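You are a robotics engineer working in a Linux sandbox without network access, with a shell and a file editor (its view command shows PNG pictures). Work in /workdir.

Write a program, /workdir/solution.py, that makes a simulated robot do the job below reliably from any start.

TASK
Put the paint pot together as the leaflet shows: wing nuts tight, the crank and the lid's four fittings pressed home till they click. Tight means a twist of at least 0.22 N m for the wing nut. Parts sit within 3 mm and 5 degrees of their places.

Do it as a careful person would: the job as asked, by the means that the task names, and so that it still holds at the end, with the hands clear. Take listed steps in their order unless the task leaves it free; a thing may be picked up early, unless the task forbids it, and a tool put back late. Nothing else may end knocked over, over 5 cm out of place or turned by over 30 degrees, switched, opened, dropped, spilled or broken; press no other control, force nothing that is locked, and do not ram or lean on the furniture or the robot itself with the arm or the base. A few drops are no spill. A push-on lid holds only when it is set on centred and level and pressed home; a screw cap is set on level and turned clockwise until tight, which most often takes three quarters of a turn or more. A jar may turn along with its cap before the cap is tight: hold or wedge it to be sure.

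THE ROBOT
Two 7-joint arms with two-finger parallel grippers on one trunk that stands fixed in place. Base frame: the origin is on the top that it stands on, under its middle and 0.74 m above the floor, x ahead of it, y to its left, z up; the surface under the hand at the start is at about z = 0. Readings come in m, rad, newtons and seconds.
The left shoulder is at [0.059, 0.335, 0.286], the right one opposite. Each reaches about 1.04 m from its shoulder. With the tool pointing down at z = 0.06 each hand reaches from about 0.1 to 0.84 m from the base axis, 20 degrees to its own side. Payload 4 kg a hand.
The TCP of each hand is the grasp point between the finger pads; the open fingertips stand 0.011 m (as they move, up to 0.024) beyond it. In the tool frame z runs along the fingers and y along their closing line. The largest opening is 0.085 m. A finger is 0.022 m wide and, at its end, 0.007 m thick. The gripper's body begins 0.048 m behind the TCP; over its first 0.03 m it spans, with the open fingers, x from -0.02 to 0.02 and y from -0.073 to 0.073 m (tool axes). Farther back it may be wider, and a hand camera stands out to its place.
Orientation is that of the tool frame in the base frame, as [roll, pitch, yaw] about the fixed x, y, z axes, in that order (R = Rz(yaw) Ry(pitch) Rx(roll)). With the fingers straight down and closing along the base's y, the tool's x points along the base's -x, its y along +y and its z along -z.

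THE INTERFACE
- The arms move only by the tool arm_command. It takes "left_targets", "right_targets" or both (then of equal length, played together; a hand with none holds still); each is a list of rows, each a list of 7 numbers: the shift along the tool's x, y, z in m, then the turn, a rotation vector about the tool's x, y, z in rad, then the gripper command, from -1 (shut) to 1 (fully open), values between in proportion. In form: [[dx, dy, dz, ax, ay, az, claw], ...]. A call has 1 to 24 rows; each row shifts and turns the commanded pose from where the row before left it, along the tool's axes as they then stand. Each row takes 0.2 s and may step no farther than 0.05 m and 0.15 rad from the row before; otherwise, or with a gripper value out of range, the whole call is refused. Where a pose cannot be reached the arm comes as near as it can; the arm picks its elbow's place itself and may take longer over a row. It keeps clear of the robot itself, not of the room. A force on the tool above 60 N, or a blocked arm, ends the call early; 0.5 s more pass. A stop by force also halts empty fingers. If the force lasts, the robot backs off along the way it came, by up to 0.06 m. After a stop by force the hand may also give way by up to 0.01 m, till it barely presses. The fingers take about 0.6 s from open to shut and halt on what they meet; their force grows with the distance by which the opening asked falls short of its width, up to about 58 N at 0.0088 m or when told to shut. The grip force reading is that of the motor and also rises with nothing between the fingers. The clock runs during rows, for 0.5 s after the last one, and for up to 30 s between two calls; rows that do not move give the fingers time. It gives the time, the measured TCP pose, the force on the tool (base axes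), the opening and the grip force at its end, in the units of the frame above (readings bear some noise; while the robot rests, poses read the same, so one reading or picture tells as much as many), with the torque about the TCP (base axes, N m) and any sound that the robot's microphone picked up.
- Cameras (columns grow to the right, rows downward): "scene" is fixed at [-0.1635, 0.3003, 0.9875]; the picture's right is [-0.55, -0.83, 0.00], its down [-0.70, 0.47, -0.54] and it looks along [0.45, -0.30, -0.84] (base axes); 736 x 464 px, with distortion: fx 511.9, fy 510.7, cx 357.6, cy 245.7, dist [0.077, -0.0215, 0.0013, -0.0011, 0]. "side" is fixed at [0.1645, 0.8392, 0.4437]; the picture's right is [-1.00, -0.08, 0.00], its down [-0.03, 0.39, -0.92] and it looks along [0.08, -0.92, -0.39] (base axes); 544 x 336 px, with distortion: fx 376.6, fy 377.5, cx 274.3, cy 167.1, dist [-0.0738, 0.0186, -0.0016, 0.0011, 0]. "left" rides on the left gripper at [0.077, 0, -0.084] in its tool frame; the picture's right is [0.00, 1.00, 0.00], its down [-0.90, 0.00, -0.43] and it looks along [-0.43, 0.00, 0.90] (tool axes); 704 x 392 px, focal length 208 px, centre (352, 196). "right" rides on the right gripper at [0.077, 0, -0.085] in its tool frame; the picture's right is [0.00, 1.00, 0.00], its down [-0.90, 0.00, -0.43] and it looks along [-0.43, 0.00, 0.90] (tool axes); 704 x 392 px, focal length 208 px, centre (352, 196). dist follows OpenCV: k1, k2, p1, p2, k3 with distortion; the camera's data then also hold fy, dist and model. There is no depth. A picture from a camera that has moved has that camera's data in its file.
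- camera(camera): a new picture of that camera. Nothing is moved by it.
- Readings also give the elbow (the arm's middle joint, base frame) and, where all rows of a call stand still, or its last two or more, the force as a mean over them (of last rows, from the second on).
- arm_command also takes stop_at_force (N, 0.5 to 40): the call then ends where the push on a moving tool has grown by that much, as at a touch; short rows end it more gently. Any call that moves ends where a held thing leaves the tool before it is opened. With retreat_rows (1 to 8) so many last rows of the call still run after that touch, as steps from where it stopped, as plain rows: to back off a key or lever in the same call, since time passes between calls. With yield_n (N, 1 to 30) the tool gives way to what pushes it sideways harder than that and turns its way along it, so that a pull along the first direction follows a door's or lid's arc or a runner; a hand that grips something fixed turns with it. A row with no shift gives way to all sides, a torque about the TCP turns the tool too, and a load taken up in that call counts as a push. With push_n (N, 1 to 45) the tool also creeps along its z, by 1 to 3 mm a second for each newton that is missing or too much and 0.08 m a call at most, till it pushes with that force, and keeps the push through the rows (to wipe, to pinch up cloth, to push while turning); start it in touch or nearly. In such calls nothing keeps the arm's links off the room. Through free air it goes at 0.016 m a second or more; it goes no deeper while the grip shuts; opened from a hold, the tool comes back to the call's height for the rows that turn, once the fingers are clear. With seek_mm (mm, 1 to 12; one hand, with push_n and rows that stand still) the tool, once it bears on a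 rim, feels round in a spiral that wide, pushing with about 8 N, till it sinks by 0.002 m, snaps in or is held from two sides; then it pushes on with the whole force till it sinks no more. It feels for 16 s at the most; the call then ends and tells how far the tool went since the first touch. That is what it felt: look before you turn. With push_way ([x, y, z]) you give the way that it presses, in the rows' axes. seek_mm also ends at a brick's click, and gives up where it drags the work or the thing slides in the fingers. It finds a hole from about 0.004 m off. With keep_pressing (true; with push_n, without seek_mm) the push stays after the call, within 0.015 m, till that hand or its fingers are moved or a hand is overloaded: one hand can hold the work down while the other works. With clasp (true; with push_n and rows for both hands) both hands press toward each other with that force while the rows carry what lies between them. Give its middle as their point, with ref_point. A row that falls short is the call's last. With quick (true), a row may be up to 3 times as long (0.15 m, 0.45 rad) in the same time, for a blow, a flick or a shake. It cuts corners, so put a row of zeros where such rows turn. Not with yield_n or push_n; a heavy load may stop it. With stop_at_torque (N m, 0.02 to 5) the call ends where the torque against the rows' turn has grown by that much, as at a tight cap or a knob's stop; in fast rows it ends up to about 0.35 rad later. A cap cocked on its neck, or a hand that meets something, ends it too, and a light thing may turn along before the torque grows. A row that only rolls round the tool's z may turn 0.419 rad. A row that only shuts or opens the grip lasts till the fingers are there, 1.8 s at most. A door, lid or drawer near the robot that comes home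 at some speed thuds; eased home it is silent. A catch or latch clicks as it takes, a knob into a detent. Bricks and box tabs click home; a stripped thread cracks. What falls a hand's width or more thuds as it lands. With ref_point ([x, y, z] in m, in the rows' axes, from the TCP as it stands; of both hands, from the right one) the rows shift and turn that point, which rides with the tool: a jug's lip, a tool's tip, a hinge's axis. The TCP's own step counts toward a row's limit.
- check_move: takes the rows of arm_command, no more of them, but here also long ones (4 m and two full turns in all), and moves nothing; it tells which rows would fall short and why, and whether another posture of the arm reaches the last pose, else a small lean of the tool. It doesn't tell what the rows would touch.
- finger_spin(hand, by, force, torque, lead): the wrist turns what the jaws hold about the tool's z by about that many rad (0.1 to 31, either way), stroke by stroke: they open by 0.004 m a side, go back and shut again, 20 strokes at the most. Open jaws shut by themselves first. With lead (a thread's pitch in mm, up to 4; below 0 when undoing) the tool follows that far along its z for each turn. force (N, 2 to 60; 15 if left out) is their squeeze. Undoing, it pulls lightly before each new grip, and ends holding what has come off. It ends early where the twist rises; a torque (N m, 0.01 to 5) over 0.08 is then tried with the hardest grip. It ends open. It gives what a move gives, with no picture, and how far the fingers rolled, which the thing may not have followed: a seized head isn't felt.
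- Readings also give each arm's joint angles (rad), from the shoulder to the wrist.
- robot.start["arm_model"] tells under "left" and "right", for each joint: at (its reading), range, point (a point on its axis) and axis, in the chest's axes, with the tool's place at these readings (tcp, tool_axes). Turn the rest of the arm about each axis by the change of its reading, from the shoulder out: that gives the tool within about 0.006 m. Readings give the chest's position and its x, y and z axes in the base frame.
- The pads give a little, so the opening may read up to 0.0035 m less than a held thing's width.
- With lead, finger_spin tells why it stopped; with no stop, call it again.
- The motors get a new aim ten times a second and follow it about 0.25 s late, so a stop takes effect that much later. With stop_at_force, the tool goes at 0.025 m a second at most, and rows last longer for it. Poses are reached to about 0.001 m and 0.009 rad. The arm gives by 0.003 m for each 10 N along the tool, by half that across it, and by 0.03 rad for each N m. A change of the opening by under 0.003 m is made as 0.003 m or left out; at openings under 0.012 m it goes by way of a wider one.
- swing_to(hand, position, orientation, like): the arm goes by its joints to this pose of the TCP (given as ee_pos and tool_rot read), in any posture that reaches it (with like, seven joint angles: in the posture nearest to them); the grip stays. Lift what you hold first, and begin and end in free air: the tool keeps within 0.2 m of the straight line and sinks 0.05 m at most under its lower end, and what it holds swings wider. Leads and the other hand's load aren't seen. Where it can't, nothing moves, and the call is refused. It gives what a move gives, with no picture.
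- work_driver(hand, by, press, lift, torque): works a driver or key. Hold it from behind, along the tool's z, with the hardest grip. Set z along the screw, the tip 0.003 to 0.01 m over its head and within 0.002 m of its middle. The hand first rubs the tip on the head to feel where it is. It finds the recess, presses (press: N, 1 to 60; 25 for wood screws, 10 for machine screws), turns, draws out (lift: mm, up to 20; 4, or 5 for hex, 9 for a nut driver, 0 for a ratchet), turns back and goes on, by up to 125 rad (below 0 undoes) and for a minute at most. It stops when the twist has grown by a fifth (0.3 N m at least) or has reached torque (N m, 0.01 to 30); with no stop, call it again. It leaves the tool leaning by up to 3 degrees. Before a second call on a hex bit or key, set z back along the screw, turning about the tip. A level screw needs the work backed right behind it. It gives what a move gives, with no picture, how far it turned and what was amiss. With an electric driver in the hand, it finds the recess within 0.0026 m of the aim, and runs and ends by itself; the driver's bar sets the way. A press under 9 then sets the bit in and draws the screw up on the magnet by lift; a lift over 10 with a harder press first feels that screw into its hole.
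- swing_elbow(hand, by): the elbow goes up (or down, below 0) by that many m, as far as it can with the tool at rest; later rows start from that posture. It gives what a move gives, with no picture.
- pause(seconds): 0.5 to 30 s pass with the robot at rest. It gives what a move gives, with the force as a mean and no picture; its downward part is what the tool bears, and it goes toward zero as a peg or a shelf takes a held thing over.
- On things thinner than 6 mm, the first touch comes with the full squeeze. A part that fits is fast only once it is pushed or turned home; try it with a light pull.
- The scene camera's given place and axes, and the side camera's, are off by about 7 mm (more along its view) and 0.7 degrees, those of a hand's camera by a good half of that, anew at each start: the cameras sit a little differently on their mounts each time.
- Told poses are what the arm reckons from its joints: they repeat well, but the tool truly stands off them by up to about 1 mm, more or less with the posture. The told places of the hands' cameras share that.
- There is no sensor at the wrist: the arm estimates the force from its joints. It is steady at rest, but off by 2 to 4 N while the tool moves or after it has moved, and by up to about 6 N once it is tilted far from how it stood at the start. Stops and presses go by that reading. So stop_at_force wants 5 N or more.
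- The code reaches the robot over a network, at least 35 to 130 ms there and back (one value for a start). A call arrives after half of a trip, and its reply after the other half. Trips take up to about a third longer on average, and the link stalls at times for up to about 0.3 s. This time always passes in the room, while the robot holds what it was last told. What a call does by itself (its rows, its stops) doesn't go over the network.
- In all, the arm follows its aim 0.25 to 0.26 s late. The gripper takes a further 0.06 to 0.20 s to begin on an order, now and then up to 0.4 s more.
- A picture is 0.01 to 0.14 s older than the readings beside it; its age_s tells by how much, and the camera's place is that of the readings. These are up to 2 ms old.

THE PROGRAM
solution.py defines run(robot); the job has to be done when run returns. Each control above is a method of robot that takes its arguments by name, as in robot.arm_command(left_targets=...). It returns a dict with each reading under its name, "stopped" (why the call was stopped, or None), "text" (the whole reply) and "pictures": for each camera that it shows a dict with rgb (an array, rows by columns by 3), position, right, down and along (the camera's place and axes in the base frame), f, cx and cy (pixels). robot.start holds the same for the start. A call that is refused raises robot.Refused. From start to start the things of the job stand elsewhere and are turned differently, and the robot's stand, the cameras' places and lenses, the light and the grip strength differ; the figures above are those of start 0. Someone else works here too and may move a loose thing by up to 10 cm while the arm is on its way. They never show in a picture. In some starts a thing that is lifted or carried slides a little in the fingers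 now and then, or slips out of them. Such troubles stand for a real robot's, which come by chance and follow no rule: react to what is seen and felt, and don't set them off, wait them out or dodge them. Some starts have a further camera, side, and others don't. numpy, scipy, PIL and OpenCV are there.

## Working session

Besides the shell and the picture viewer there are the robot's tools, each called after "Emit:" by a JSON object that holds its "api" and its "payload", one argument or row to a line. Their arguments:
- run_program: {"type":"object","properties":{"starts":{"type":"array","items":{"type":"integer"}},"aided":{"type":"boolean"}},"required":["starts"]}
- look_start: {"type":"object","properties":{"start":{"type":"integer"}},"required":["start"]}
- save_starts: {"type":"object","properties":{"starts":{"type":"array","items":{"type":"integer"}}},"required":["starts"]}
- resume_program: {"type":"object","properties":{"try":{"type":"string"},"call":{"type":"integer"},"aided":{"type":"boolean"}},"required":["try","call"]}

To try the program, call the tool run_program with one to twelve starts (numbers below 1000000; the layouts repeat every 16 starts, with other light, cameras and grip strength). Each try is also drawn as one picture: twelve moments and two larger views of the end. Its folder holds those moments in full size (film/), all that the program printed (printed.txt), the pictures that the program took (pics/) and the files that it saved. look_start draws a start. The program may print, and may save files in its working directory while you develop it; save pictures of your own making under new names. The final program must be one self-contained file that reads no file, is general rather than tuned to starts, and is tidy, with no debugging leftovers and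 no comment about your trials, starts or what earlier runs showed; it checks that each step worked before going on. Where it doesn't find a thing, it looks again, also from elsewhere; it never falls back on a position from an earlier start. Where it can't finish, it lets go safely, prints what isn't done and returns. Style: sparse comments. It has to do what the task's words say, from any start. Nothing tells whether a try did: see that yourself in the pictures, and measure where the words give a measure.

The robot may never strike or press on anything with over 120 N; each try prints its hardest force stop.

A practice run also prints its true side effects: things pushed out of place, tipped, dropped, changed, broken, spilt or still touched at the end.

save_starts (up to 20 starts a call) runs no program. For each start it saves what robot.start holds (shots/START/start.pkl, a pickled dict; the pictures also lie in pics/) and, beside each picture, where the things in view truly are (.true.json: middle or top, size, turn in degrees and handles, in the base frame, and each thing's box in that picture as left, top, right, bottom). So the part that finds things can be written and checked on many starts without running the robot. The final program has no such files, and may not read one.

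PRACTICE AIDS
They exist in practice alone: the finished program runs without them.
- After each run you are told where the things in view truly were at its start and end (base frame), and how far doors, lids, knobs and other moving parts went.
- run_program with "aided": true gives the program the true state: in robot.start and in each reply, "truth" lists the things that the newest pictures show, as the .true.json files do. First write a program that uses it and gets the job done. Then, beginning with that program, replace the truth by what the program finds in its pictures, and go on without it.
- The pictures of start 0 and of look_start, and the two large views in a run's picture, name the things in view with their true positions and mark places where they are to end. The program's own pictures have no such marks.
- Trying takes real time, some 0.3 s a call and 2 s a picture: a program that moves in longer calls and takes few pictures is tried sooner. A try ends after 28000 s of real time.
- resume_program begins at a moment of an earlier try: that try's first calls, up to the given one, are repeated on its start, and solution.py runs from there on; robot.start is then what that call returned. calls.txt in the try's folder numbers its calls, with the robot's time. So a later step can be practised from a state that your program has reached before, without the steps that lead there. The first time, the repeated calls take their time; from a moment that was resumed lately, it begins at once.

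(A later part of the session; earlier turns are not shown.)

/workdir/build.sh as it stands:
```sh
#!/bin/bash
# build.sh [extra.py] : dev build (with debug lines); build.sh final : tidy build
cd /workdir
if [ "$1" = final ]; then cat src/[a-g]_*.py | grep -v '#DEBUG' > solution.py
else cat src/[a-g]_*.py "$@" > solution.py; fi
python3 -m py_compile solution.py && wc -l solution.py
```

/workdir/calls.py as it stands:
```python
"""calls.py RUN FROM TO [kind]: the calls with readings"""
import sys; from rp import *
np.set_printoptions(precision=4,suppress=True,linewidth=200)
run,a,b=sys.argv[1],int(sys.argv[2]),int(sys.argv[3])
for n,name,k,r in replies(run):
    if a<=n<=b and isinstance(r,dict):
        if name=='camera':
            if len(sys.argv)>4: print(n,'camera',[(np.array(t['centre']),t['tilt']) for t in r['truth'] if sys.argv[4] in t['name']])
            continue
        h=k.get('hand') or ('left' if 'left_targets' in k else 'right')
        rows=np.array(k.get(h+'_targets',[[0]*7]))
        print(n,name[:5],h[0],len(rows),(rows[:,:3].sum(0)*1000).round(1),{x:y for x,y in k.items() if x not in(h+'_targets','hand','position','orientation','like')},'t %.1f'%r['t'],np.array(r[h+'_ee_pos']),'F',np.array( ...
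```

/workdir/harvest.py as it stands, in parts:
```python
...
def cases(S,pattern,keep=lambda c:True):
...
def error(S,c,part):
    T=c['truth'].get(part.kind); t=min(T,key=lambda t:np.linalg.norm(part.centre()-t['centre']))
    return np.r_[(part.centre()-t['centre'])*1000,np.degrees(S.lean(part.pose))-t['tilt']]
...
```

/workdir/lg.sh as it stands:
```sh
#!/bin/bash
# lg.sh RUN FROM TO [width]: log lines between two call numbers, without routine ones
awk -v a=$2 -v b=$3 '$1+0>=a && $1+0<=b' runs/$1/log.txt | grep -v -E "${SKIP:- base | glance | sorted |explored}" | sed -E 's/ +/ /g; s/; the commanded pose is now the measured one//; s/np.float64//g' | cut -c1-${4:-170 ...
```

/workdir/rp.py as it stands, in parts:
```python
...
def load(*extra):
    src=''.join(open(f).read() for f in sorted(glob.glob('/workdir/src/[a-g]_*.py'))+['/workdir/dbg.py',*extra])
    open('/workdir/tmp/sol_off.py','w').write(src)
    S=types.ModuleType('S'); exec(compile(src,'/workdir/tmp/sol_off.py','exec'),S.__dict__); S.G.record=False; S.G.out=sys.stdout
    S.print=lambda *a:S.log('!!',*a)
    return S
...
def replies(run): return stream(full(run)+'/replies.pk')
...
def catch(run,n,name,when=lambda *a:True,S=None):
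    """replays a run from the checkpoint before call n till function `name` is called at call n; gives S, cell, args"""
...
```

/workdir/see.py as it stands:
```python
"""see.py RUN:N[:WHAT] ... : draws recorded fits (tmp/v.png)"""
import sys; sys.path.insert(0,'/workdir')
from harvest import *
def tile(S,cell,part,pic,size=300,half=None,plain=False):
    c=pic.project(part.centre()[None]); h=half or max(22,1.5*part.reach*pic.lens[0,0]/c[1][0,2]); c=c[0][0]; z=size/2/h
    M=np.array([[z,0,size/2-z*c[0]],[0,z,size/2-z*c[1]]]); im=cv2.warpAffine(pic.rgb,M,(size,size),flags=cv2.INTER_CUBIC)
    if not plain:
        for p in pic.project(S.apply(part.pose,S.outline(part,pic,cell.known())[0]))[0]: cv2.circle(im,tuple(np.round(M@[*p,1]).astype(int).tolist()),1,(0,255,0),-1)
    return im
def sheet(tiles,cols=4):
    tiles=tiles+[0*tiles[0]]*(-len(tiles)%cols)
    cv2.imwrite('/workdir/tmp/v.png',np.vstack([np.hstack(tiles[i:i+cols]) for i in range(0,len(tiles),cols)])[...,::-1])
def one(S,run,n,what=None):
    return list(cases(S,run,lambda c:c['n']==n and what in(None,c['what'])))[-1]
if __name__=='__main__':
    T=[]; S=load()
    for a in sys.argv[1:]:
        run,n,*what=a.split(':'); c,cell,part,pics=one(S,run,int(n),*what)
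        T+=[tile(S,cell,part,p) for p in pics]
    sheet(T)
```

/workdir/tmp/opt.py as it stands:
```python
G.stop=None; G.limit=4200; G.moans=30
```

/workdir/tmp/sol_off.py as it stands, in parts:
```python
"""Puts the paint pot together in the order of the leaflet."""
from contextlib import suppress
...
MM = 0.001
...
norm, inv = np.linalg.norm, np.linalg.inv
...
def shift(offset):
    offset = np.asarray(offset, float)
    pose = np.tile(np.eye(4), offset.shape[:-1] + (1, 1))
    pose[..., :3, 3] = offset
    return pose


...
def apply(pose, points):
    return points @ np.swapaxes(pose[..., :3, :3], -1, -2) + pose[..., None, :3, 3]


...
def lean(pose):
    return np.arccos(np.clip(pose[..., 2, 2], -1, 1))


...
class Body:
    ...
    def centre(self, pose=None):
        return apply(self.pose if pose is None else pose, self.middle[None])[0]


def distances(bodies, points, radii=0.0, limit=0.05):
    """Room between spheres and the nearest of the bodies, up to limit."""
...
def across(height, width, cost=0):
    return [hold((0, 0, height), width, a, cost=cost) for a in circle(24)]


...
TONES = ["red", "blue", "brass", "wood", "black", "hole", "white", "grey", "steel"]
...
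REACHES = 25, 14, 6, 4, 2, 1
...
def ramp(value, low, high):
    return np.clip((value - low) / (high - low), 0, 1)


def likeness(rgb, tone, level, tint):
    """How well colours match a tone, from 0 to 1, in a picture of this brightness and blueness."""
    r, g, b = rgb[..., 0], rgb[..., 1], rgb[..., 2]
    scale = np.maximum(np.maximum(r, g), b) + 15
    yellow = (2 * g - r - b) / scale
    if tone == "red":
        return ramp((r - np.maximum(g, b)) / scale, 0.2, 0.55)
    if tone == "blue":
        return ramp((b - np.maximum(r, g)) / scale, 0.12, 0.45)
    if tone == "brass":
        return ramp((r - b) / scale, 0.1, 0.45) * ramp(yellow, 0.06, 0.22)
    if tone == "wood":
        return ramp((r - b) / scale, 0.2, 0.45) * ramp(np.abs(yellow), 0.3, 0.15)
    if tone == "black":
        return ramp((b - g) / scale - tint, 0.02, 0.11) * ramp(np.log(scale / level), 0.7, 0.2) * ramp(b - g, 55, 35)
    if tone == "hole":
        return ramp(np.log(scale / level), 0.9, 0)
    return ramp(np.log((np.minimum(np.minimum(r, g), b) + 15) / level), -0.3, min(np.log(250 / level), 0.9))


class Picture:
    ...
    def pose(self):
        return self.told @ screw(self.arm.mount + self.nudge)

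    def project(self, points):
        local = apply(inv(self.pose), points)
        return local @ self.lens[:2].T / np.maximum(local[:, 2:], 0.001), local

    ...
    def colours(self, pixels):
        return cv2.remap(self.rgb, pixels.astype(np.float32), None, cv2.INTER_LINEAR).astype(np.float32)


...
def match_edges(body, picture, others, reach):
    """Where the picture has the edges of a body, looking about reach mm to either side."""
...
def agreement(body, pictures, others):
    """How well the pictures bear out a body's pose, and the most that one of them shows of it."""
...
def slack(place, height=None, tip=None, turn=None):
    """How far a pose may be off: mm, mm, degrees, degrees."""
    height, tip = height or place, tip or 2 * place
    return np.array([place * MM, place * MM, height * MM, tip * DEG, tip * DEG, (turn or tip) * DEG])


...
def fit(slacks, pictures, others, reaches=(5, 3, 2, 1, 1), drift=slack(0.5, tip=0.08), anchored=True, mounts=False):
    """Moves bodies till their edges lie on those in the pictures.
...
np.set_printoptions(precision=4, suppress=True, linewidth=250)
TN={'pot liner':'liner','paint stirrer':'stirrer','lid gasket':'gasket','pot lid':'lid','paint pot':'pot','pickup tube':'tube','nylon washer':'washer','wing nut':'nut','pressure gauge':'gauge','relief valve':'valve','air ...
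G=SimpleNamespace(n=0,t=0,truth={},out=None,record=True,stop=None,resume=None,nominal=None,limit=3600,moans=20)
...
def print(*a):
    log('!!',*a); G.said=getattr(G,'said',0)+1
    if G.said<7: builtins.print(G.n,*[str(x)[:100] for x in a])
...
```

View /workdir/runs/035_start51/film.png

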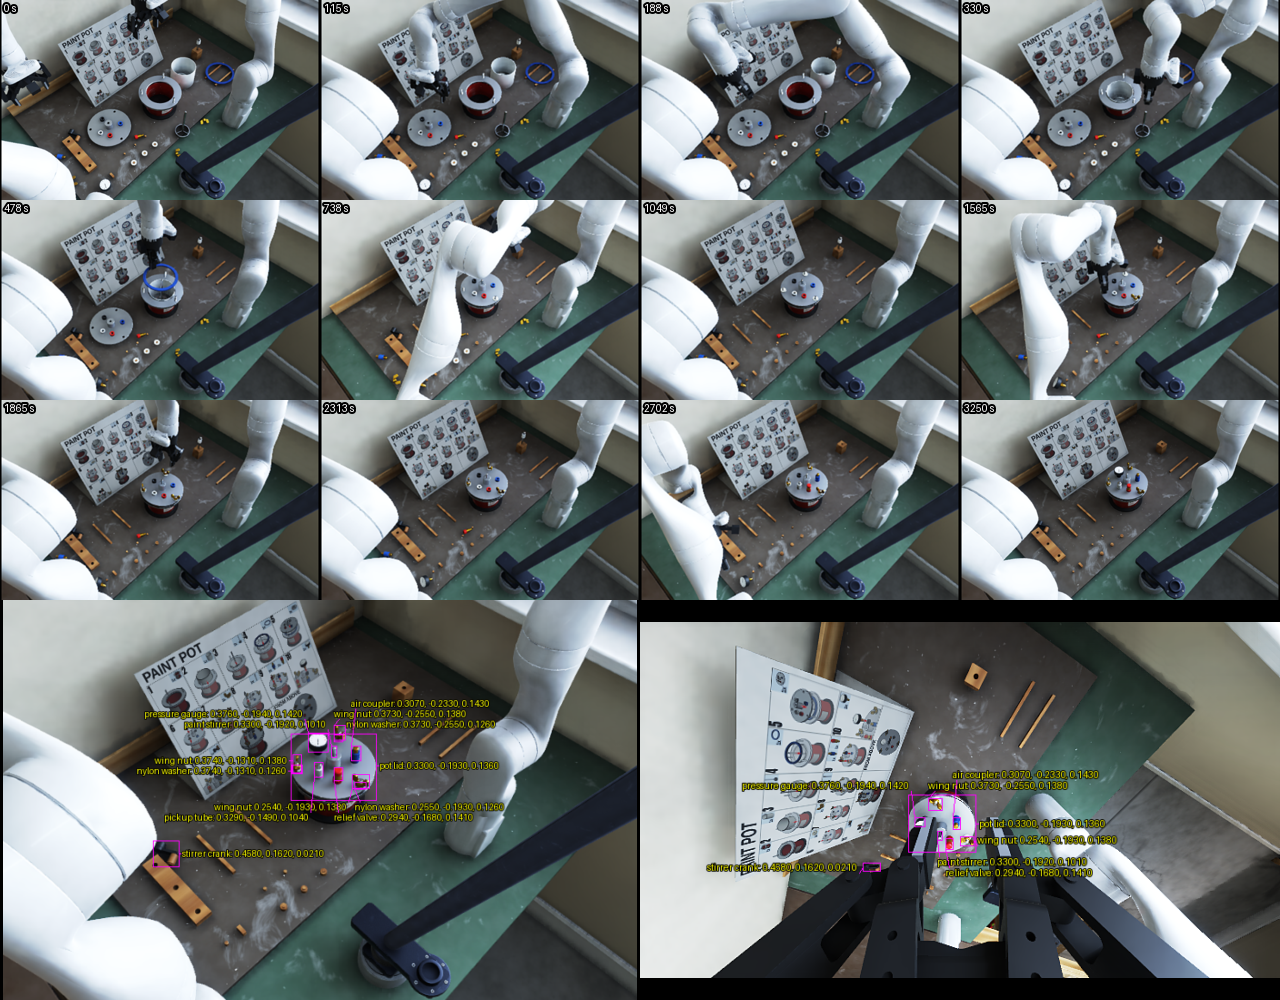

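```bash
cd /workdir; python3 - <<'E'
import sys; sys.path.insert(0,'/workdir')
from rp import *
np.set_printoptions(precision=3,suppress=True,linewidth=200)
R=replies('035_start51'); last={}
for n,name,k,r in R:
    if isinstance(r,dict):
        for t in r.get('truth') or []:
            c=np.array(t['centre'])
            if t['name'] in('paint pot','pot board','leaflet','pickup tube','pressure gauge') and (t['name'] not in last or np.linalg.norm(c-last[t['name']])>0.0025) and n<960:
                print(n,round(r['t'],1),name,k.get('hand'),t['name'],c,t['yaw'],t['tilt']); last[t['name']]=c
E
python3 calls.py 035_start51 142 152 | cut -c1-260
```

```text
0 0.0 start None pressure gauge [0.195 0.246 0.032] -66.0 0
0 0.0 start None pickup tube [ 0.405 -0.485  0.072] -90.0 0
0 0.0 start None leaflet [ 0.602 -0.145  0.145] -90.0 0
4 19.6 swing_to left paint pot [ 0.32  -0.145  0.078] -90.0 0
28 100.3 swing_to right pot board [ 0.43  -0.145  0.036] -90.0 0
148 382.6 swing_to right pressure gauge [0.177 0.25  0.026] 36.0 58
148 382.6 swing_to right pickup tube [ 0.407 -0.496  0.072] -82.0 0
148 382.6 swing_to right paint pot [ 0.321 -0.157  0.078] -90.0 0
149 383.6 swing_to right pressure gauge [0.216 0.255 0.026] 126.0 58
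521 1072.6 swing_to right pot board [ 0.431 -0.157  0.036] -90.0 0
895 2219.7 swing_to right pressure gauge [0.21  0.228 0.026] 93.0 58
895 2219.7 swing_to right pickup tube [ 0.416 -0.534  0.072] -82.0 2
895 2219.7 swing_to right pot board [ 0.44  -0.193  0.036] -90.0 0
897 2222.7 arm_command None paint pot [ 0.33  -0.193  0.078] -90.0 0
907 2238.3 swing_to right leaflet [ 0.611 -0.192  0.145] -90.0 0
143 swing l 1 [0 0 0] {} t 374.6 [0.38   0.4003 0.4604] F [ 2.5  0.1 -0.8] gap 0.0852 
144 swing r 1 [0 0 0] {} t 376.0 [ 0.3187 -0.147   0.2747] F [-1.8  1.9  0.2] gap 0.0148 
145 swing r 1 [0 0 0] {} t 378.6 [ 0.3416 -0.4223  0.0885] F [-1.4  2.   3.2] gap 0.0148 
146 pause r 1 [0 0 0] {'seconds': 0.5} t 379.7 [ 0.3416 -0.4223  0.0885] F [-1.4  1.9  3.2] gap 0.0148 
148 swing r 1 [0 0 0] {} t 382.6 [ 0.3183 -0.536   0.1481] F [1.8 4.4 2.4] gap 0.0148 
149 swing r 1 [0 0 0] {} t 383.6 [ 0.3187 -0.536   0.1081] F [0.  4.  3.2] gap 0.0148 
150 pause r 1 [0 0 0] {'seconds': 0.5} t 384.7 [ 0.3186 -0.536   0.1082] F [0.6 3.8 3.1] gap 0.0148 
152 swing r 1 [0 0 0] {} t 389.0 [ 0.3197 -0.5354  0.2211] F [-1.3  2.6  2.1] gap 0.0148 
```

```bash
cd /workdir; grep -E " (sorted|explored) " runs/035_start51/log.txt | head -34 | sed -E 's/ +/ /g' | cut -c1-130; SKIP='glance' ./lg.sh 035_start51 800 868 200 | grep -E "tube|CHECK" | head -30; grep -h " explored tube" runs/03[45]_*/log.txt | sed -E 's/ +/ /g' | cut -d' ' -f7-
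```

```text
 20 54 5 sorted pot [ 0.318 -0.146 0.079] 0.64 err [-1.8 -0.7 1. ] tilt 0/0
 20 54 6 sorted lid [0.378 0.085 0.041] 0.8 err [-2.1 -0.3 1.4] tilt 1/0
 20 54 6 sorted gasket [ 0.248 -0.476 0.026] 0.83 err [-1.7 -1. 1.2] tilt 1/0
 20 54 10 sorted liner None False 
 20 54 11 sorted washer 1 [0.192 0.003 0.024] 0.87 err [-2.6 -1.5 1.2] tilt 4/0
 20 54 11 sorted washer 2 [0.193 0.059 0.02 ] 0.67 err [-2. -0.9 -3.3] tilt 9/0
 20 54 11 sorted washer 3 [0.192 0.112 0.023] 0.62 err [-3.2 -3.1 0.4] tilt 10/0
 20 54 38 sorted stirrer [ 0.159 -0.119 0.09 ] 0.75 err [-2.1 -0.8 1. ] tilt 0/0
 20 54 38 sorted tube [ 0.4 -0.349 0.019] 0.36 err [ -4.9 135.6 -52.7] tilt 84/0
 20 54 38 sorted coupler [0.409 0.298 0.022] 0.79 err [-1.4 0.4 1.3] tilt 87/90
 20 54 38 sorted valve [0.263 0.023 0.02 ] 0.75 err [-2.6 -1. 0.3] tilt 79/86
 20 54 38 sorted gauge [0.193 0.245 0.034] 0.71 err [-2.2 -1. 2.1] tilt 2/0
 20 54 38 sorted crank [0.448 0.209 0.023] 0.7 err [-0.8 -0.7 1.5] tilt 92/90
 20 54 38 sorted nut 1 [ 0.107 -0.04 0.009] 0.87 err [-3. -1. 1.] tilt 89/90
 20 54 38 sorted nut 2 [ 0.131 -0.228 0.007] 0.8 err [-2.4 -1.3 0.1] tilt 114/115
 20 54 38 sorted nut 3 [0.293 0.316 0.022] 0.74 err [-2.1 -0.1 2.1] tilt 92/90
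 46 144 48 explored pot [ 0.32 -0.145 0.078] 0.62 err [-0.4 0.1 0.4] tilt 0/0
 46 144 48 explored lid [0.379 0.085 0.04 ] 0.79 err [-0.6 -0.1 0.5] tilt 0/0
 46 144 48 explored stirrer [ 0.16 -0.118 0.09 ] 0.72 err [-0.5 -0.2 1.2] tilt 0/0
 46 144 48 explored gasket [ 0.25 -0.475 0.026] 0.82 err [-0. -0.2 1.1] tilt 0/0
 46 144 48 explored tube [ 0.401 -0.349 0.018] 0.35 err [ -4.2 135.9 -53.9] tilt 84/0
 46 144 48 explored coupler [0.409 0.298 0.023] 0.77 err [-0.6 -0.1 1.7] tilt 86/90
 46 144 48 explored valve [0.264 0.024 0.022] 0.71 err [-2.1 -0.5 1.6] tilt 83/86
 46 144 48 explored gauge [0.194 0.246 0.034] 0.72 err [-1. -0.4 1.5] tilt 2/0
 46 144 48 explored crank [0.449 0.209 0.022] 0.69 err [-0.1 -0.6 1.1] tilt 91/90
 46 144 48 explored washer 1 [0.194 0.004 0.024] 0.88 err [-0.6 -0.5 1.5] tilt 3/0
 46 144 48 explored nut 1 [ 0.109 -0.04 0.009] 0.88 err [-0.9 -0.6 1.3] tilt 89/90
 46 144 48 explored washer 2 [0.194 0.06 0.023] 0.86 err [-0.6 -0.2 0.5] tilt 3/0
 46 144 48 explored nut 2 [ 0.133 -0.228 0.008] 0.81 err [-0.5 -1. 0.6] tilt 114/115
 46 144 48 explored washer 3 [0.194 0.115 0.025] 0.87 err [-0.6 -0.4 1.6] tilt 6/0
 46 144 48 explored nut 3 [0.294 0.316 0.022] 0.74 err [-0.6 -0.5 1.8] tilt 92/90
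 63 198 54 sorted lid [0.379 0.085 0.041] 0.8 err [-0.7 0. 0.5] tilt 0/0
 63 198 54 sorted gasket [ 0.25 -0.475 0.026] 0.83 err [ 0.2 -0.3 1.2] tilt 1/0
 63 198 63 sorted liner [ 0.351 -0.322 0.061] 0.71 err [-0.3 0.2 0.3] tilt 1/0
 809 1999 269 == CHECK turn_nut nut 2 0
 819 2023 269 == CHECK tube 0
 836 2055 292 sorted tube None False 
 858 2112 318 sorted tube [0.383 0.123 0.021] 0.61 err [-23.9 619.1 -51.1] tilt 90/0
 866 2149 319 sorted tube [0.38 0.123 0.022] 0.69 err [-26.8 618.9 -49.9] tilt 91/0
 866 2149 319 confirm tube [0.38 0.123 0.022] 0.69 [[0.79, 0.82], [0.6, 0.9]] err [-27. 618.8 -49.6] tilt 91/0
 866 2149 319 holds tube aside 244.4 high -19.1 lean 91.7
 866 2149 335 pick tube right cost 6.2 tilts [16. 12.] open 34 touch True
[ 0.456 -0.485 0.073] 0.78 err [ 0.8 -0.4 0.6] tilt 2/0
[ 0.455 -0.486 0.071] 0.7 err [ 0.2 -0.7 -1.1] tilt 1/0
[ 0.456 -0.384 0.072] 0.83 err [ 1.1 0.9 -0.4] tilt 1/0
[ 0.457 -0.486 0.072] 0.79 err [ 1.7 -0.7 0.5] tilt 2/0
[ 0.456 -0.436 0.073] 0.79 err [ 1.4 -0.9 1.5] tilt 2/0
[ 0.455 -0.386 0.073] 0.78 err [ 0.4 -1.5 0.7] tilt 1/0
[ 0.455 -0.436 0.072] 0.81 err [ 0.1 -1.2 0.2] tilt 1/0
[ 0.456 -0.385 0.072] 0.79 err [ 0.6 0.4 -0.3] tilt 0/0
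[ 0.455 -0.386 0.071] 0.75 err [ 0.5 -1.2 -0.5] tilt 0/0
[ 0.455 -0.384 0.072] 0.73 err [-0.2 0.8 0.3] tilt 1/0
[ 0.403 -0.436 0.071] 0.78 err [-1.8 -0.9 -0.7] tilt 2/0
[ 0.456 -0.486 0.073] 0.61 err [ 1.4 -1.3 0.7] tilt 2/0
[ 0.456 -0.384 0.072] 0.82 err [ 0.8 1. -0.4] tilt 1/0
[ 0.401 -0.349 0.018] 0.35 err [ -4.2 135.9 -53.9] tilt 84/0
[ 0.404 -0.485 0.072] 0.74 err [-1.2 -0.4 0.3] tilt 2/0
[ 0.407 -0.436 0.074] 0.78 err [ 2.1 -0.8 1.7] tilt 2/0
[ 0.455 -0.486 0.073] 0.8 err [ 0.1 -1.2 0.6] tilt 2/0
[ 0.406 -0.437 0.068] 0.63 err [ 1. -1.6 -3.8] tilt 2/0
[ 0.454 -0.485 0.073] 0.71 err [-1.4 -0.1 1.2] tilt 1/0
[ 0.456 -0.485 0.072] 0.73 err [ 0.5 -0.5 0.4] tilt 1/0
[ 0.457 -0.487 0.073] 0.74 err [ 1.8 -1.6 1.1] tilt 2/0
[ 0.456 -0.436 0.073] 0.8 err [ 1.3 -1.3 0.6] tilt 2/0
[ 0.455 -0.434 0.072] 0.75 err [-0. 0.7 -0. ] tilt 1/0
[ 0.455 -0.386 0.072] 0.75 err [ 0.3 -1.3 0. ] tilt 1/0
```

```bash
cd /workdir; cat > tmp/x51.py <<'E'
import sys; sys.path.insert(0,'/workdir')
from see import *
S,cell,a=catch('035_start51',20,'Cell.sort_out')
pics=a[2]; print(len(pics),[p.pose[:3,3].round(2).tolist() for p in pics]); print(cell.bench.pose.round(3))
tube=cell.parts['tube']; print(tube.centre())
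for p in pics: print(np.round(S.agreement(tube,[p],cell.known()),2),end=' ')
known=cell.known(list(cell.parts.values()))
T=[tile(S,cell,tube,p,half=60) for p in pics[-3:]]
S.fit({tube: S.slack(150 * tube.reach, 2, 0.2 / tube.reach, 15)}, pics, known, S.REACHES[2:])
print(tube.centre(),S.lean(tube.pose),S.agreement(tube,pics,known),S.distances(known,S.apply(tube.pose,tube.skin)).min())
T+=[tile(S,cell,tube,p,half=60) for p in pics[-3:]]
liner=cell.parts['liner']; liner.pose=S.shift([0.351,-0.322,0.012]); print(S.agreement(liner,pics,known))
T+=[tile(S,cell,liner,p,half=100) for p in pics[-3:]]
sheet(T,3)
E
python3 tmp/x51.py
```

```text
8 [[0.36, 0.25, 0.33], [0.2, 0.37, 0.33], [0.2, 0.11, 0.33], [0.36, -0.01, 0.33], [0.2, -0.14, 0.33], [0.38, -0.26, 0.33], [0.2, -0.39, 0.33], [0.38, -0.48, 0.33]]
[[ 1.    -0.     0.     0.318]
 [ 0.     1.     0.    -0.147]
 [ 0.     0.     1.     0.   ]
 [ 0.     0.     0.     1.   ]]
[ 0.401  -0.4915  0.073 ]
[0. 0.] [0. 0.] [0. 0.] [0. 0.] [0. 0.] [0. 0.] [0.25 0.65] [0.32 0.71] [ 0.4023 -0.4939  0.0734] 0.05502883730218841 (np.float64(0.3463189708328861), np.float64(0.7107438016528925)) -0.00695650078805719
(np.float64(0.4967106915234594), np.float64(0.594))
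```

View /workdir/tmp/v.png

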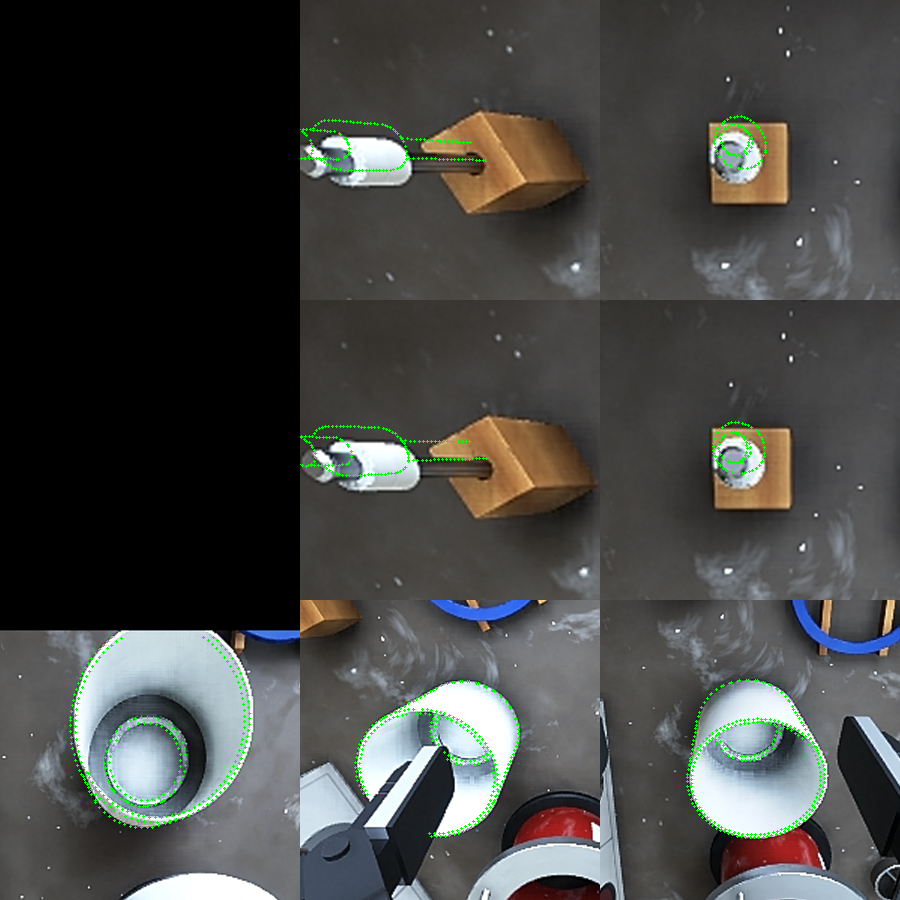

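```bash
cd /workdir; cat > tmp/white.py <<'E'
import sys; sys.path.insert(0,'/workdir')
from see import *
import io, collections
S=load(); S.G.out=io.StringIO(); R=collections.defaultdict(list)
for c,cell,part,pics in cases(S,'03[45]_*',lambda c:c['what'] in('confirm','held','sits','hover') and c['name'].split()[0] in('tube','washer','liner','gauge') and (c['what']=='confirm' or c['n']%2)):
    M=list(filter(None,(S.match_edges(part,p,cell.known(),0) for p in pics)))
    if not M or not c['truth'].get(part.kind): continue
    tones,like=(np.concatenate([getattr(m,k) for m in M]) for k in('tones','likeness')); w=tones==S.TONES.index('white')
    if w.mean()<=0.1: continue
    true=np.linalg.norm(error(S,c,part)[:3])<6
    R[part.kind,c['what'] if true else 'FALSE'].append((round(float(like[w].mean()),2),round(float(S.agreement(part,pics,cell.known())[0]),2)))
for k in sorted(R): print(k,len(R[k]),sorted(R[k])[:40 if k[1]=='FALSE' else 5])
E
python3 tmp/white.py
```

```text
('gauge', 'confirm') 21 [(0.58, 0.71), (0.83, 0.69), (0.92, 0.63), (0.93, 0.76), (0.95, 0.64)]
('gauge', 'held') 26 [(0.75, 0.62), (0.83, 0.71), (0.86, 0.81), (0.86, 0.85), (0.87, 0.59)]
('gauge', 'hover') 7 [(0.82, 0.76), (0.93, 0.75), (0.99, 0.83), (1.0, 0.69), (1.0, 0.74)]
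('gauge', 'sits') 11 [(0.96, 0.64), (0.97, 0.71), (0.98, 0.6), (0.98, 0.65), (0.98, 0.78)]
('liner', 'confirm') 24 [(0.84, 0.77), (0.85, 0.71), (0.85, 0.74), (0.86, 0.72), (0.86, 0.72)]
('liner', 'held') 23 [(0.61, 0.49), (0.69, 0.49), (0.7, 0.66), (0.71, 0.51), (0.72, 0.49)]
('liner', 'hover') 12 [(0.77, 0.75), (0.78, 0.83), (0.79, 0.78), (0.8, 0.65), (0.81, 0.71)]
('liner', 'sits') 12 [(0.85, 0.62), (0.86, 0.68), (0.88, 0.62), (0.88, 0.63), (0.88, 0.7)]
('tube', 'FALSE') 3 [(0.2, 0.48), (0.25, 0.68), (0.79, 0.24)]
('tube', 'confirm') 26 [(0.64, 0.76), (0.69, 0.61), (0.71, 0.71), (0.73, 0.71), (0.75, 0.72)]
('tube', 'held') 21 [(0.26, 0.68), (0.31, 0.56), (0.32, 0.67), (0.33, 0.57), (0.33, 0.68)]
('tube', 'hover') 13 [(0.67, 0.6), (0.74, 0.69), (0.77, 0.73), (0.77, 0.78), (0.79, 0.77)]
('tube', 'sits') 12 [(0.51, 0.5), (0.57, 0.52), (0.6, 0.6), (0.63, 0.49), (0.64, 0.65)]
('washer', 'FALSE') 57 [(0.01, 0.48), (0.07, 0.43), (0.13, 0.36), (0.14, 0.26), (0.15, 0.44), (0.2, 0.44), (0.23, 0.63), (0.29, 0.33), (0.29, 0.36), (0.3, 0.37), (0.31, 0.38), (0.31, 0.56), (0.32, 0.48), (0.32, 0.51), (0.33, 0.32), (0.33, 0.34), (0.33, 0.37), (0.34, 0.32), (0.36, 0.38), (0.43, 0.67), (0.43, 0.7), (0.44, 0.36), (0.47, 0.33), (0.49, 0.81), (0.52, 0.48), (0.53, 0.74), (0.54, 0.39), (0.58, 0.5), (0.58, 0.66), (0.59, 0.43), (0.59, 0.53), (0.59, 0.56), (0.59, 0.79), (0.63, 0.33), (0.63, 0.71), (0.64, 0.27), (0.64, 0.58), (0.65, 0.66), (0.65, 0.69), (0.7, 0.59)]
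('washer', 'confirm') 95 [(0.77, 0.61), (0.82, 0.74), (0.83, 0.7), (0.84, 0.68), (0.85, 0.59)]
('washer', 'held') 73 [(0.15, 0.75), (0.16, 0.63), (0.23, 0.58), (0.27, 0.56), (0.28, 0.59)]
('washer', 'hover') 43 [(0.9, 0.81), (0.9, 0.91), (0.93, 0.83), (0.97, 0.64), (0.97, 0.87)]
('washer', 'sits') 33 [(0.84, 0.69), (0.87, 0.58), (0.87, 0.62), (0.9, 0.47), (0.9, 0.62)]
```

```bash
cd /workdir; SKIP='sorted' ./lg.sh 035_start77 300 365 170 | head -32; echo; SKIP='sorted|glance| base ' ./lg.sh 035_start62 745 900 190 | head -50
```

```text
 302 565 111 gripped washer 2 gap 20.7 of 22.0
 308 577 112 glance left cost 6.3 dist 0.26
 311 577 114 base lid [ 0.37 -0.045 0.136] 0.67 err [ 0.6 -1.1 -0.4] tilt 0/0
 311 577 114 held washer 2 [0.414 0.017 0.174] 0.52 [[0.45, 0.56], [0.55, 0.77]] slid [ 1.1 -1.2 -1.7 0. -0. 0. ] err [ 0.8 -2.2 -2.1] tilt 0/1
 315 581 115 base lid [ 0.37 -0.045 0.136] 0.39 err [ 0.6 -1. -0.5] tilt 0/0
 315 581 115 !! washer 2: the pot isn't where it was
 316 585 115 == CHECK washer 2 1
 321 595 116 glance left cost 5.5 dist 0.26
 324 595 118 base lid [ 0.37 -0.045 0.136] 0.66 err [ 0.7 -1.2 -0.4] tilt 0/0
 324 595 118 held washer 2 [0.413 0.017 0.174] 0.54 [[0.52, 0.56], [0.54, 0.77]] slid [ 0.4 -0.5 -0.3 0. 0. -0. ] err [ 1.6 -2.1 -2.6] tilt 0/1
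 328 599 119 base lid [ 0.37 -0.045 0.136] 0.38 err [ 0.7 -1.2 -0.4] tilt 0/0
 328 599 119 !! washer 2: the pot isn't where it was
 329 603 119 == CHECK washer 2 2
 334 613 120 glance left cost 5.7 dist 0.26
 337 613 121 base lid [ 0.37 -0.045 0.136] 0.67 err [ 0.5 -1. -0.4] tilt 0/0
 337 613 121 held washer 2 [0.413 0.017 0.174] 0.52 [[0.41, 0.56], [0.56, 0.78]] slid [ 0.3 -0. -1. 0. -0. 0. ] err [ 1.2 -3. -3.1] tilt 0/0
 341 616 123 base lid [ 0.37 -0.045 0.136] 0.39 err [ 0.7 -1.2 -0.4] tilt 0/0
 341 616 123 !! washer 2: the pot isn't where it was
 346 630 123 lowered washer 2 above 3.5 [-1.8 -0.1 -1.2] True
 350 635 123 == CHECK washer 2 3
 352 639 123 glance right cost 2.1 dist 0.22
 355 643 124 glance right cost 3.3 dist 0.22
 356 643 124 relocate lid [ 0.37 -0.045 0.136] 0.85 0.04 err [ 0.6 -0.7 -0.4] tilt 0/0
 356 643 125 relocate lid [ 0.37 -0.045 0.136] 0.85 0.03 err [ 0.6 -0.8 -0.3] tilt 0/0
 356 643 125 relocate lid [ 0.336 -0.04 0.136] 0.27 43.94 err [-33.4 4. -0.1] tilt 0/0
 356 643 125 relocate lid [ 0.341 -0.063 0.136] 0.26 -45.0 err [-27.7 -19. -0.2] tilt 0/0
 356 643 125 base lid [ 0.37 -0.045 0.136] 0.83 err [ 0.6 -0.8 -0.2] tilt 0/0
 359 652 126 glance right cost 5.5 dist 0.17
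 363 658 127 glance right cost 6.3 dist 0.14
 364 658 128 confirm washer 2 [0.448 0.177 0.014] 0.86 [[0.92, 1.0], [0.66, 0.99]] err [ 0.1 -0.4 0. ] tilt 0/0
 364 658 128 holds washer 2 aside 163.0 high -111.5 lean 0.1
 364 658 129 pick washer 2 left cost 2.5 tilts [0. 0.] open 38 touch True

 745 1763 184 lowered coupler above 12.1 [1.2 0.6 1.1] True
 746 1774 184 >> arm_command [] stopped in row 10 (right hand): it sank and bears again, or is held from two sides
 746 1774 184 seek t: 1773.9
 747 1775 184 lowered coupler above 10.4 [ 1.8 -0.3 -0.1] True
 748 1776 184 lowered coupler above 10.3 [ 2. 0. -0.5] True
 752 1778 184 held coupler [ 0.298 -0.135 0.16 ] 0.67 [[0.7, 0.68], [0.65, 0.62]] slid [-0.2 0.3 -0.1 0.1 0. 0. ] err [ 1.1 -0.4 0.7] tilt 0/173
 754 1780 184 lowered coupler above 12.0 [1.8 1.3 0.1] True
 755 1781 184 lowered coupler above 12.1 [1.5 2.2 0.4] True
 756 1791 184 >> arm_command [] stopped in row 10 (right hand): it sank and bears again, or is held from two sides
 756 1791 184 seek t: 1791.2
 757 1792 184 lowered coupler above 10.2 [0. 1.2 0.3] True
 758 1793 184 lowered coupler above 10.1 [-0.4 1. -0.4] True
 764 1808 185 lowered coupler above 4.5 [ 0. -0.8 1.4] True
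 768 1812 185 !! coupler: the coupler wouldn't go in
 768 1812 185 == CHECK coupler 2
 774 1818 186 ends 0.05
 774 1818 187 confirm coupler [0.42 0.141 0.021] 0.78 [[0.73, 0.85], [0.79, 0.83]] err [-0.4 -0.8 -0. ] tilt 90/90
 774 1818 187 holds coupler aside 301.7 high -102.3 lean 90.2
 774 1818 187 pick coupler left cost 4.1 tilts [45. 45.] open 34 touch False
 778 1829 187 hover coupler [0.419 0.141 0.021] 0.73 0.88 err [-0.5 -1. 0. ] tilt 90/90
 782 1833 187 gripped coupler gap 17.7 of 18.0
 785 1842 188 >> swing_to ['heard: thud'] stopped (left hand): the held thing left the tool
 787 1845 188 !! coupler: the coupler slipped out of the fingers
 787 1845 188 == CHECK coupler 3
 794 1855 189 relocate lid [ 0.322 -0.095 0.135] 0.74 -0.02 err [ 0.7 0. -0.5] tilt 0/0
 794 1855 190 relocate lid [ 0.322 -0.095 0.136] 0.74 -0.04 err [ 0.7 -0. -0.5] tilt 0/0
 794 1855 190 relocate lid [ 0.328 -0.122 0.136] 0.23 34.86 err [ 7.5 -27. -0.1] tilt 0/0
 794 1855 190 relocate lid [ 0.329 -0.069 0.136] 0.24 -34.64 err [ 8.3 26.1 -0.1] tilt 0/0
 811 1881 194 ends -0.04
 811 1881 194 confirm coupler [0.394 0.159 0.021] 0.74 [[0.76, 0.87], [0.76, 0.86]] err [-0.2 -0.3 -0. ] tilt 90/90
 811 1881 194 holds coupler aside 308.6 high -100.6 lean 90.0
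 811 1881 195 pick coupler left cost 3.5 tilts [45. 45.] open 34 touch False
 815 1892 195 hover coupler [0.394 0.159 0.021] 0.84 0.88 err [-0.2 -0.2 -0. ] tilt 90/90
 819 1897 195 gripped coupler gap 18.0 of 18.0
 828 1917 196 held coupler [ 0.301 -0.135 0.185] 0.63 [[0.58, 0.66], [0.67, 0.65]] slid [ 2. -0.6 0.6 -0.1 0.1 -0. ] err [ 1.7 -1.2 0. ] tilt 0/179
 832 1920 196 held coupler [ 0.3 -0.136 0.159] 0.57 [[0.49, 0.69], [0.62, 0.68]] slid [ 1.1 -0.2 -0.2 -0. 0. -0. ] err [ 3. -0.7 -0. ] tilt 0/179
 834 1923 196 lowered coupler above 9.9 [ 2.7 -1.6 2.4] True
 835 1924 196 lowered coupler above 10.0 [ 2.1 -0.5 2.1] True
 836 1931 196 >> arm_command [] stopped in row 10 (left hand): it sank and bears again, or is held from two sides
 836 1931 196 seek t: 1931.0
 837 1932 196 lowered coupler above 9.5 [-0.8 -1. 2.6] True
 838 1933 196 lowered coupler above 9.5 [-0.2 -1.2 2. ] True
 842 1935 197 held coupler [ 0.299 -0.135 0.16 ] 0.6 [[0.49, 0.69], [0.68, 0.7]] slid [-0.1 -0.1 0.2 -0. -0. -0. ] err [ 2.3 -1.3 -0.2] tilt 1/177
 844 1938 197 lowered coupler above 9.6 [-0.6 -0.7 1.4] True
 845 1939 197 lowered coupler above 9.6 [-0.7 -2.8 2.1] True
 846 1956 197 seek t: 1956.0
 847 1957 197 lowered coupler above 7.9 [-1.9 -1.7 2. ] True
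 848 1958 197 lowered coupler above 8.3 [-1.4 -0.9 2.9] True
 852 1960 201 held coupler [ 0.301 -0.135 0.16 ] 0.37 [[0.37, 0.72], [0.38, 0.67]] slid [ 1. 0.3 -0.1 0. 0. 0. ] err [ 2.8 -1. -1.5] tilt 0/150
 852 1960 201 !! coupler: the coupler isn't seen well in the fingers
```

```bash
cd /workdir; grep -h " ends " runs/03[1-5]_*/log.txt | awk '{print $5}' | sort -n | tr '\n' ' '; echo; for r in 62 65; do grep -E " ends |pick coupler|held coupler|coupler:|sits coupler" runs/035_start$r/log.txt | sed -E 's/ +/ /g; s/\[\[.*slid/ slid/' | cut -c1-130 | awk '/held/{if(h++)next} !/held/{h=0} {print}'; done; python3 see.py 035_start62:774:confirm 035_start62:811:confirm 035_start62:778 035_start62:815 035_start62:828
```

```text
-0.99 -0.88 -0.86 -0.86 -0.76 -0.71 -0.69 -0.54 -0.52 -0.49 -0.36 -0.35 -0.34 -0.27 -0.22 -0.19 -0.11 -0.10 -0.04 -0.04 -0.02 0.02 0.03 0.05 0.06 0.09 0.19 0.23 0.26 0.28 0.36 0.38 0.73 0.85 0.92 0.93 0.94 1.08 1.63 1.77 2.01 
 673 1608 147 ends -0.02
 673 1608 175 pick coupler left cost 9.1 tilts [56. 60.] open 58 touch False
 697 1678 177 ends 0.26
 697 1678 179 pick coupler right cost 4.1 tilts [30. 60.] open 34 touch False
 715 1715 181 held coupler [ 0.298 -0.135 0.184] 0.65  slid [-0. 0.2 -0.4 0. 0. 0. ] err [-0.1 0.6 0.2] tilt 0/180
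 768 1812 185 !! coupler: the coupler wouldn't go in
 774 1818 186 ends 0.05
 774 1818 187 pick coupler left cost 4.1 tilts [45. 45.] open 34 touch False
 787 1845 188 !! coupler: the coupler slipped out of the fingers
 811 1881 194 ends -0.04
 811 1881 195 pick coupler left cost 3.5 tilts [45. 45.] open 34 touch False
 828 1917 196 held coupler [ 0.301 -0.135 0.185] 0.63  slid [ 2. -0.6 0.6 -0.1 0.1 -0. ] err [ 1.7 -1.2 0. ] tilt 0/179
 852 1960 201 !! coupler: the coupler isn't seen well in the fingers
 861 1973 204 held coupler [ 0.299 -0.135 0.184] 0.45  slid [-0.2 0. -0.3 0.1 0. -0. ] err [ 1.7 -1. -1. ] tilt 1/150
 865 1979 207 !! coupler: the coupler isn't seen well in the fingers
 874 1992 209 held coupler [ 0.299 -0.135 0.184] 0.44  slid [ 0.3 0.3 -0.1 0.1 -0. 0. ] err [ 2. -1.3 -1.8] tilt 1/150
 878 1996 213 !! coupler: the coupler isn't seen well in the fingers
 897 2032 215 ends -0.22
 897 2032 217 pick coupler right cost 3.6 tilts [45. 45.] open 34 touch False
 917 2078 219 held coupler [ 0.3 -0.136 0.183] 0.68  slid [-0.4 -0.1 -1.7 -0. 0. -0. ] err [ 0.5 -0.1 -0.9] tilt 0/1
 929 2089 220 sits coupler [ 0.298 -0.136 0.144] 0.77 err [-0.5 -0.6 -0.1] tilt 1/0
 681 1642 166 ends 0.28
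 681 1642 167 pick coupler right cost 3.9 tilts [45. 45.] open 26 touch False
 698 1682 169 held coupler [ 0.347 -0.184 0.185] 0.57  slid [ 0.2 0. 0.3 -0. -0. 0. ] err [ 0.3 -0.5 1. ] tilt 0/178
 754 1789 176 !! coupler: the coupler wouldn't go in
 762 1799 178 ends 0.02
 762 1799 193 pick coupler left cost 4.4 tilts [4. 0.] open 58 touch False
 784 1852 195 ends -0.99
 784 1852 196 pick coupler left cost 3.6 tilts [45. 45.] open 34 touch True
 802 1882 198 held coupler [ 0.346 -0.185 0.185] 0.75  slid [-0.8 -0.5 0.7 0. -0.1 -0. ] err [-0.5 -0.5 0.4] tilt 1/1
 814 1892 199 sits coupler [ 0.347 -0.184 0.143] 0.79 err [-0.1 0.4 -1.1] tilt 1/0
```

View /workdir/tmp/v.png

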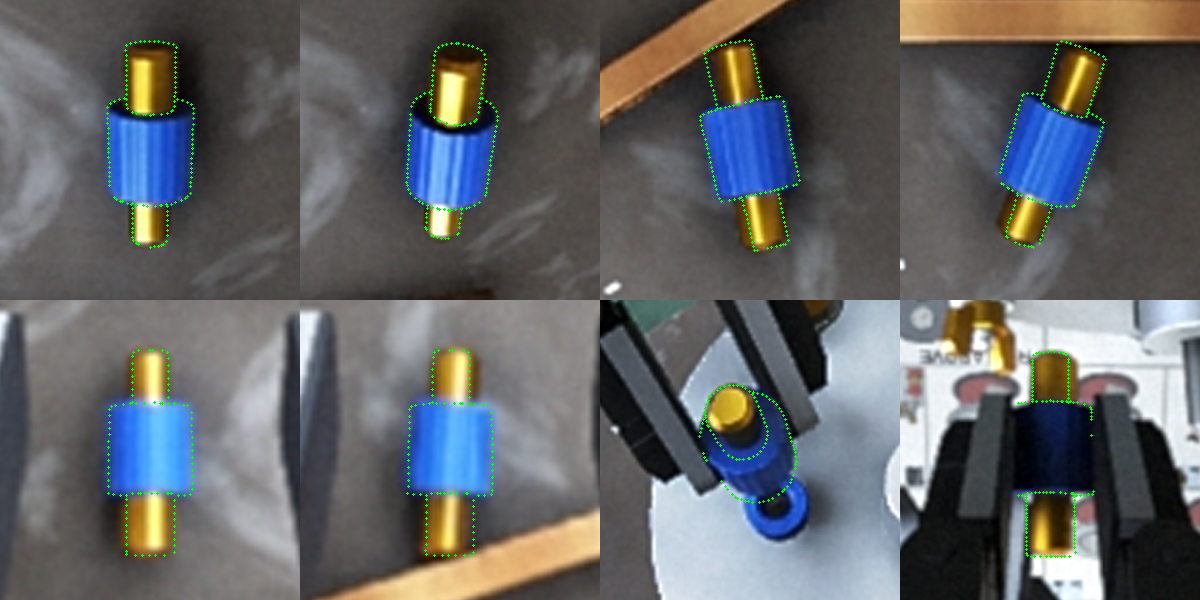

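```bash
cd /workdir; cat > tmp/ends.py <<'E'
import sys; sys.path.insert(0,'/workdir')
from see import *
import io, collections
S=load(); S.G.out=io.StringIO(); MM=1e-3; norm=np.linalg.norm
def widths(c,p,others,mode):
    view=c.centre()-p.pose[:3,3]; side=np.cross(c.pose[:3,2],view/norm(view)); s=norm(side)
    heights=np.array([3,5,7,9,33,35,37,39])*MM; across=np.arange(-7.5,7.6,0.25)*MM
    pts=S.apply(c.pose,np.outer(heights,S.UP))[:,None]+across[:,None]*side/s
    rgb=p.colours(p.project(pts.reshape(-1,3))[0].reshape(8,-1,2))
    if mode==0: y=(rgb[...,0]-rgb[...,2])/(rgb.max(-1)+15)
    elif mode==1: y=(rgb[...,0]-rgb[...,2])/(rgb.max(-1)+40)
    else: y=(rgb[...,:2].mean(-1)-rgb[...,2])/(rgb.max(-1)+15)
    bg=np.median(y[:,[0,1,2,-3,-2,-1]]); pk=np.quantile(y[:,18:-18],0.7)
    w=S.ramp((y-bg)/max(pk-bg,0.05),0.3,0.6)
    # from the outermost brass on either side
    filled=np.minimum(np.maximum.accumulate(w,1),np.maximum.accumulate(w[:,::-1],1)[:,::-1])
    W=filled.sum(1)*0.25; ok=filled[:,[0,-1]].max(1)<0.3
    W=np.where(ok,W,np.nan)
    return np.nanmedian(W[:4])-np.nanmedian(W[4:]),s
import warnings; warnings.simplefilter('ignore')
for run in sorted(glob.glob('/workdir/runs/03[1-5]_*')):
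    L=[]
    for c,cell,part,pics in cases(S,os.path.basename(run),lambda c:c['name']=='coupler' and c['what'] in('confirm','held','hover')):
        if not c['truth'].get('coupler'): continue
        if c['what']=='held' and L and L[-1][0]=='D': continue
        r=[[widths(part,p,cell.known(),m) for p in pics] for m in (0,)]
        L.append((c['what'][0] if c['what']!='held' else 'D',' '.join('%.1f%s'%(d,'' if s>0.75 else '?') for d,s in r[0]),c['truth']['coupler'][0]['tilt'] if c['what']=='held' else ''))
    if L: print(run[-11:].replace('_start',':'),' | '.join('%s %s %s'%x for x in L))
E
python3 tmp/ends.py
```

```text
034:48 c -6.5 -5.9  | h -4.4  | D -10.0? -2.5 1
034:49 c 6.6 0.0  | h -1.9  | c -2.7 -12.0  | h -11.9?  | D -4.1 -12.1? 0
034:52 c -1.5 -1.3  | h -11.4?  | D -6.8 -10.9? 0
034:54 c 1.1 nan  | c 4.2 9.6?  | h -1.4  | c -0.7 -8.9  | h -2.3  | c -0.8 9.6  | h -1.0  | D -10.9? -2.2 0
034:55 c -0.3 -9.7  | h -10.4?  | D -6.9 -11.6? 0
034:56 c -3.0 -12.6  | h 2.1  | c -1.7 -12.4  | h -12.1?  | D nan -10.2? 0
034:58 c -1.9 3.6  | h -0.3  | c -1.6 10.3  | h -1.4  | D -11.2? -3.2 1
034:60 c -0.5 -0.5  | h 0.1  | D -11.6? -2.7 0
034:61 c -2.9 -4.2  | h -12.0?  | D -2.8 -7.9? 1
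034:62 c -0.2 0.5  | h -1.4  | c 1.7 0.5  | h 2.4  | c -0.5 9.0  | h -0.9  | D -11.5? -1.2 0
034:63 c -2.3 -12.7  | h -11.0?  | D -6.9 -10.2? 0
035:50 c -11.9 -2.1  | h -2.3  | c -1.2 0.3  | h -2.7  | D nan? -9.8 0
035:51 c -1.0 -2.0  | h -2.0  | c -6.7 -2.0  | h -2.7  | c -2.3 -3.5  | h -3.9  | D -10.0? -2.5 1
035:53 c -2.5 -2.2  | h -2.5  | D -10.8 -2.0 1
035:57 c -1.3 -2.1  | h -2.3  | D -10.6? -2.3 1
035:59 c -2.9 -3.5  | h -3.3  | c -2.7 -1.6  | h -6.2  | D -10.1? -1.2 0
035:62 c 2.3 11.7  | h -1.3  | c 1.1 0.8  | h 4.0  | D 2.0? 3.1 180 | c -2.9 -8.6  | h -3.0  | c 1.0 0.8  | h -0.1  | D -8.1? 1.2 179 | c -1.2 -6.4  | h -10.5?  | D -5.9 -11.3? 1
035:64 c -7.3 -12.4  | h -7.8  | D -9.8? -1.6 1
035:65 c 1.0 -6.3  | h 1.8  | D -9.3? 2.0 178 | c -2.1 -12.4?  | h -5.9  | c -3.0 -12.2  | h -12.4?  | D -3.3 -10.6? 1
035:68 c -2.5 -1.2  | h -10.4?  | D nan -10.9? 0
035:70 c -2.8 -3.4  | h -13.1?  | D -12.6? -13.0? 0
035:72 c -3.9 -12.3  | h -13.1?  | D nan -10.5? 1
035:77 c -4.5 -1.5  | h -12.4  | D -12.0? -11.6? 1
```

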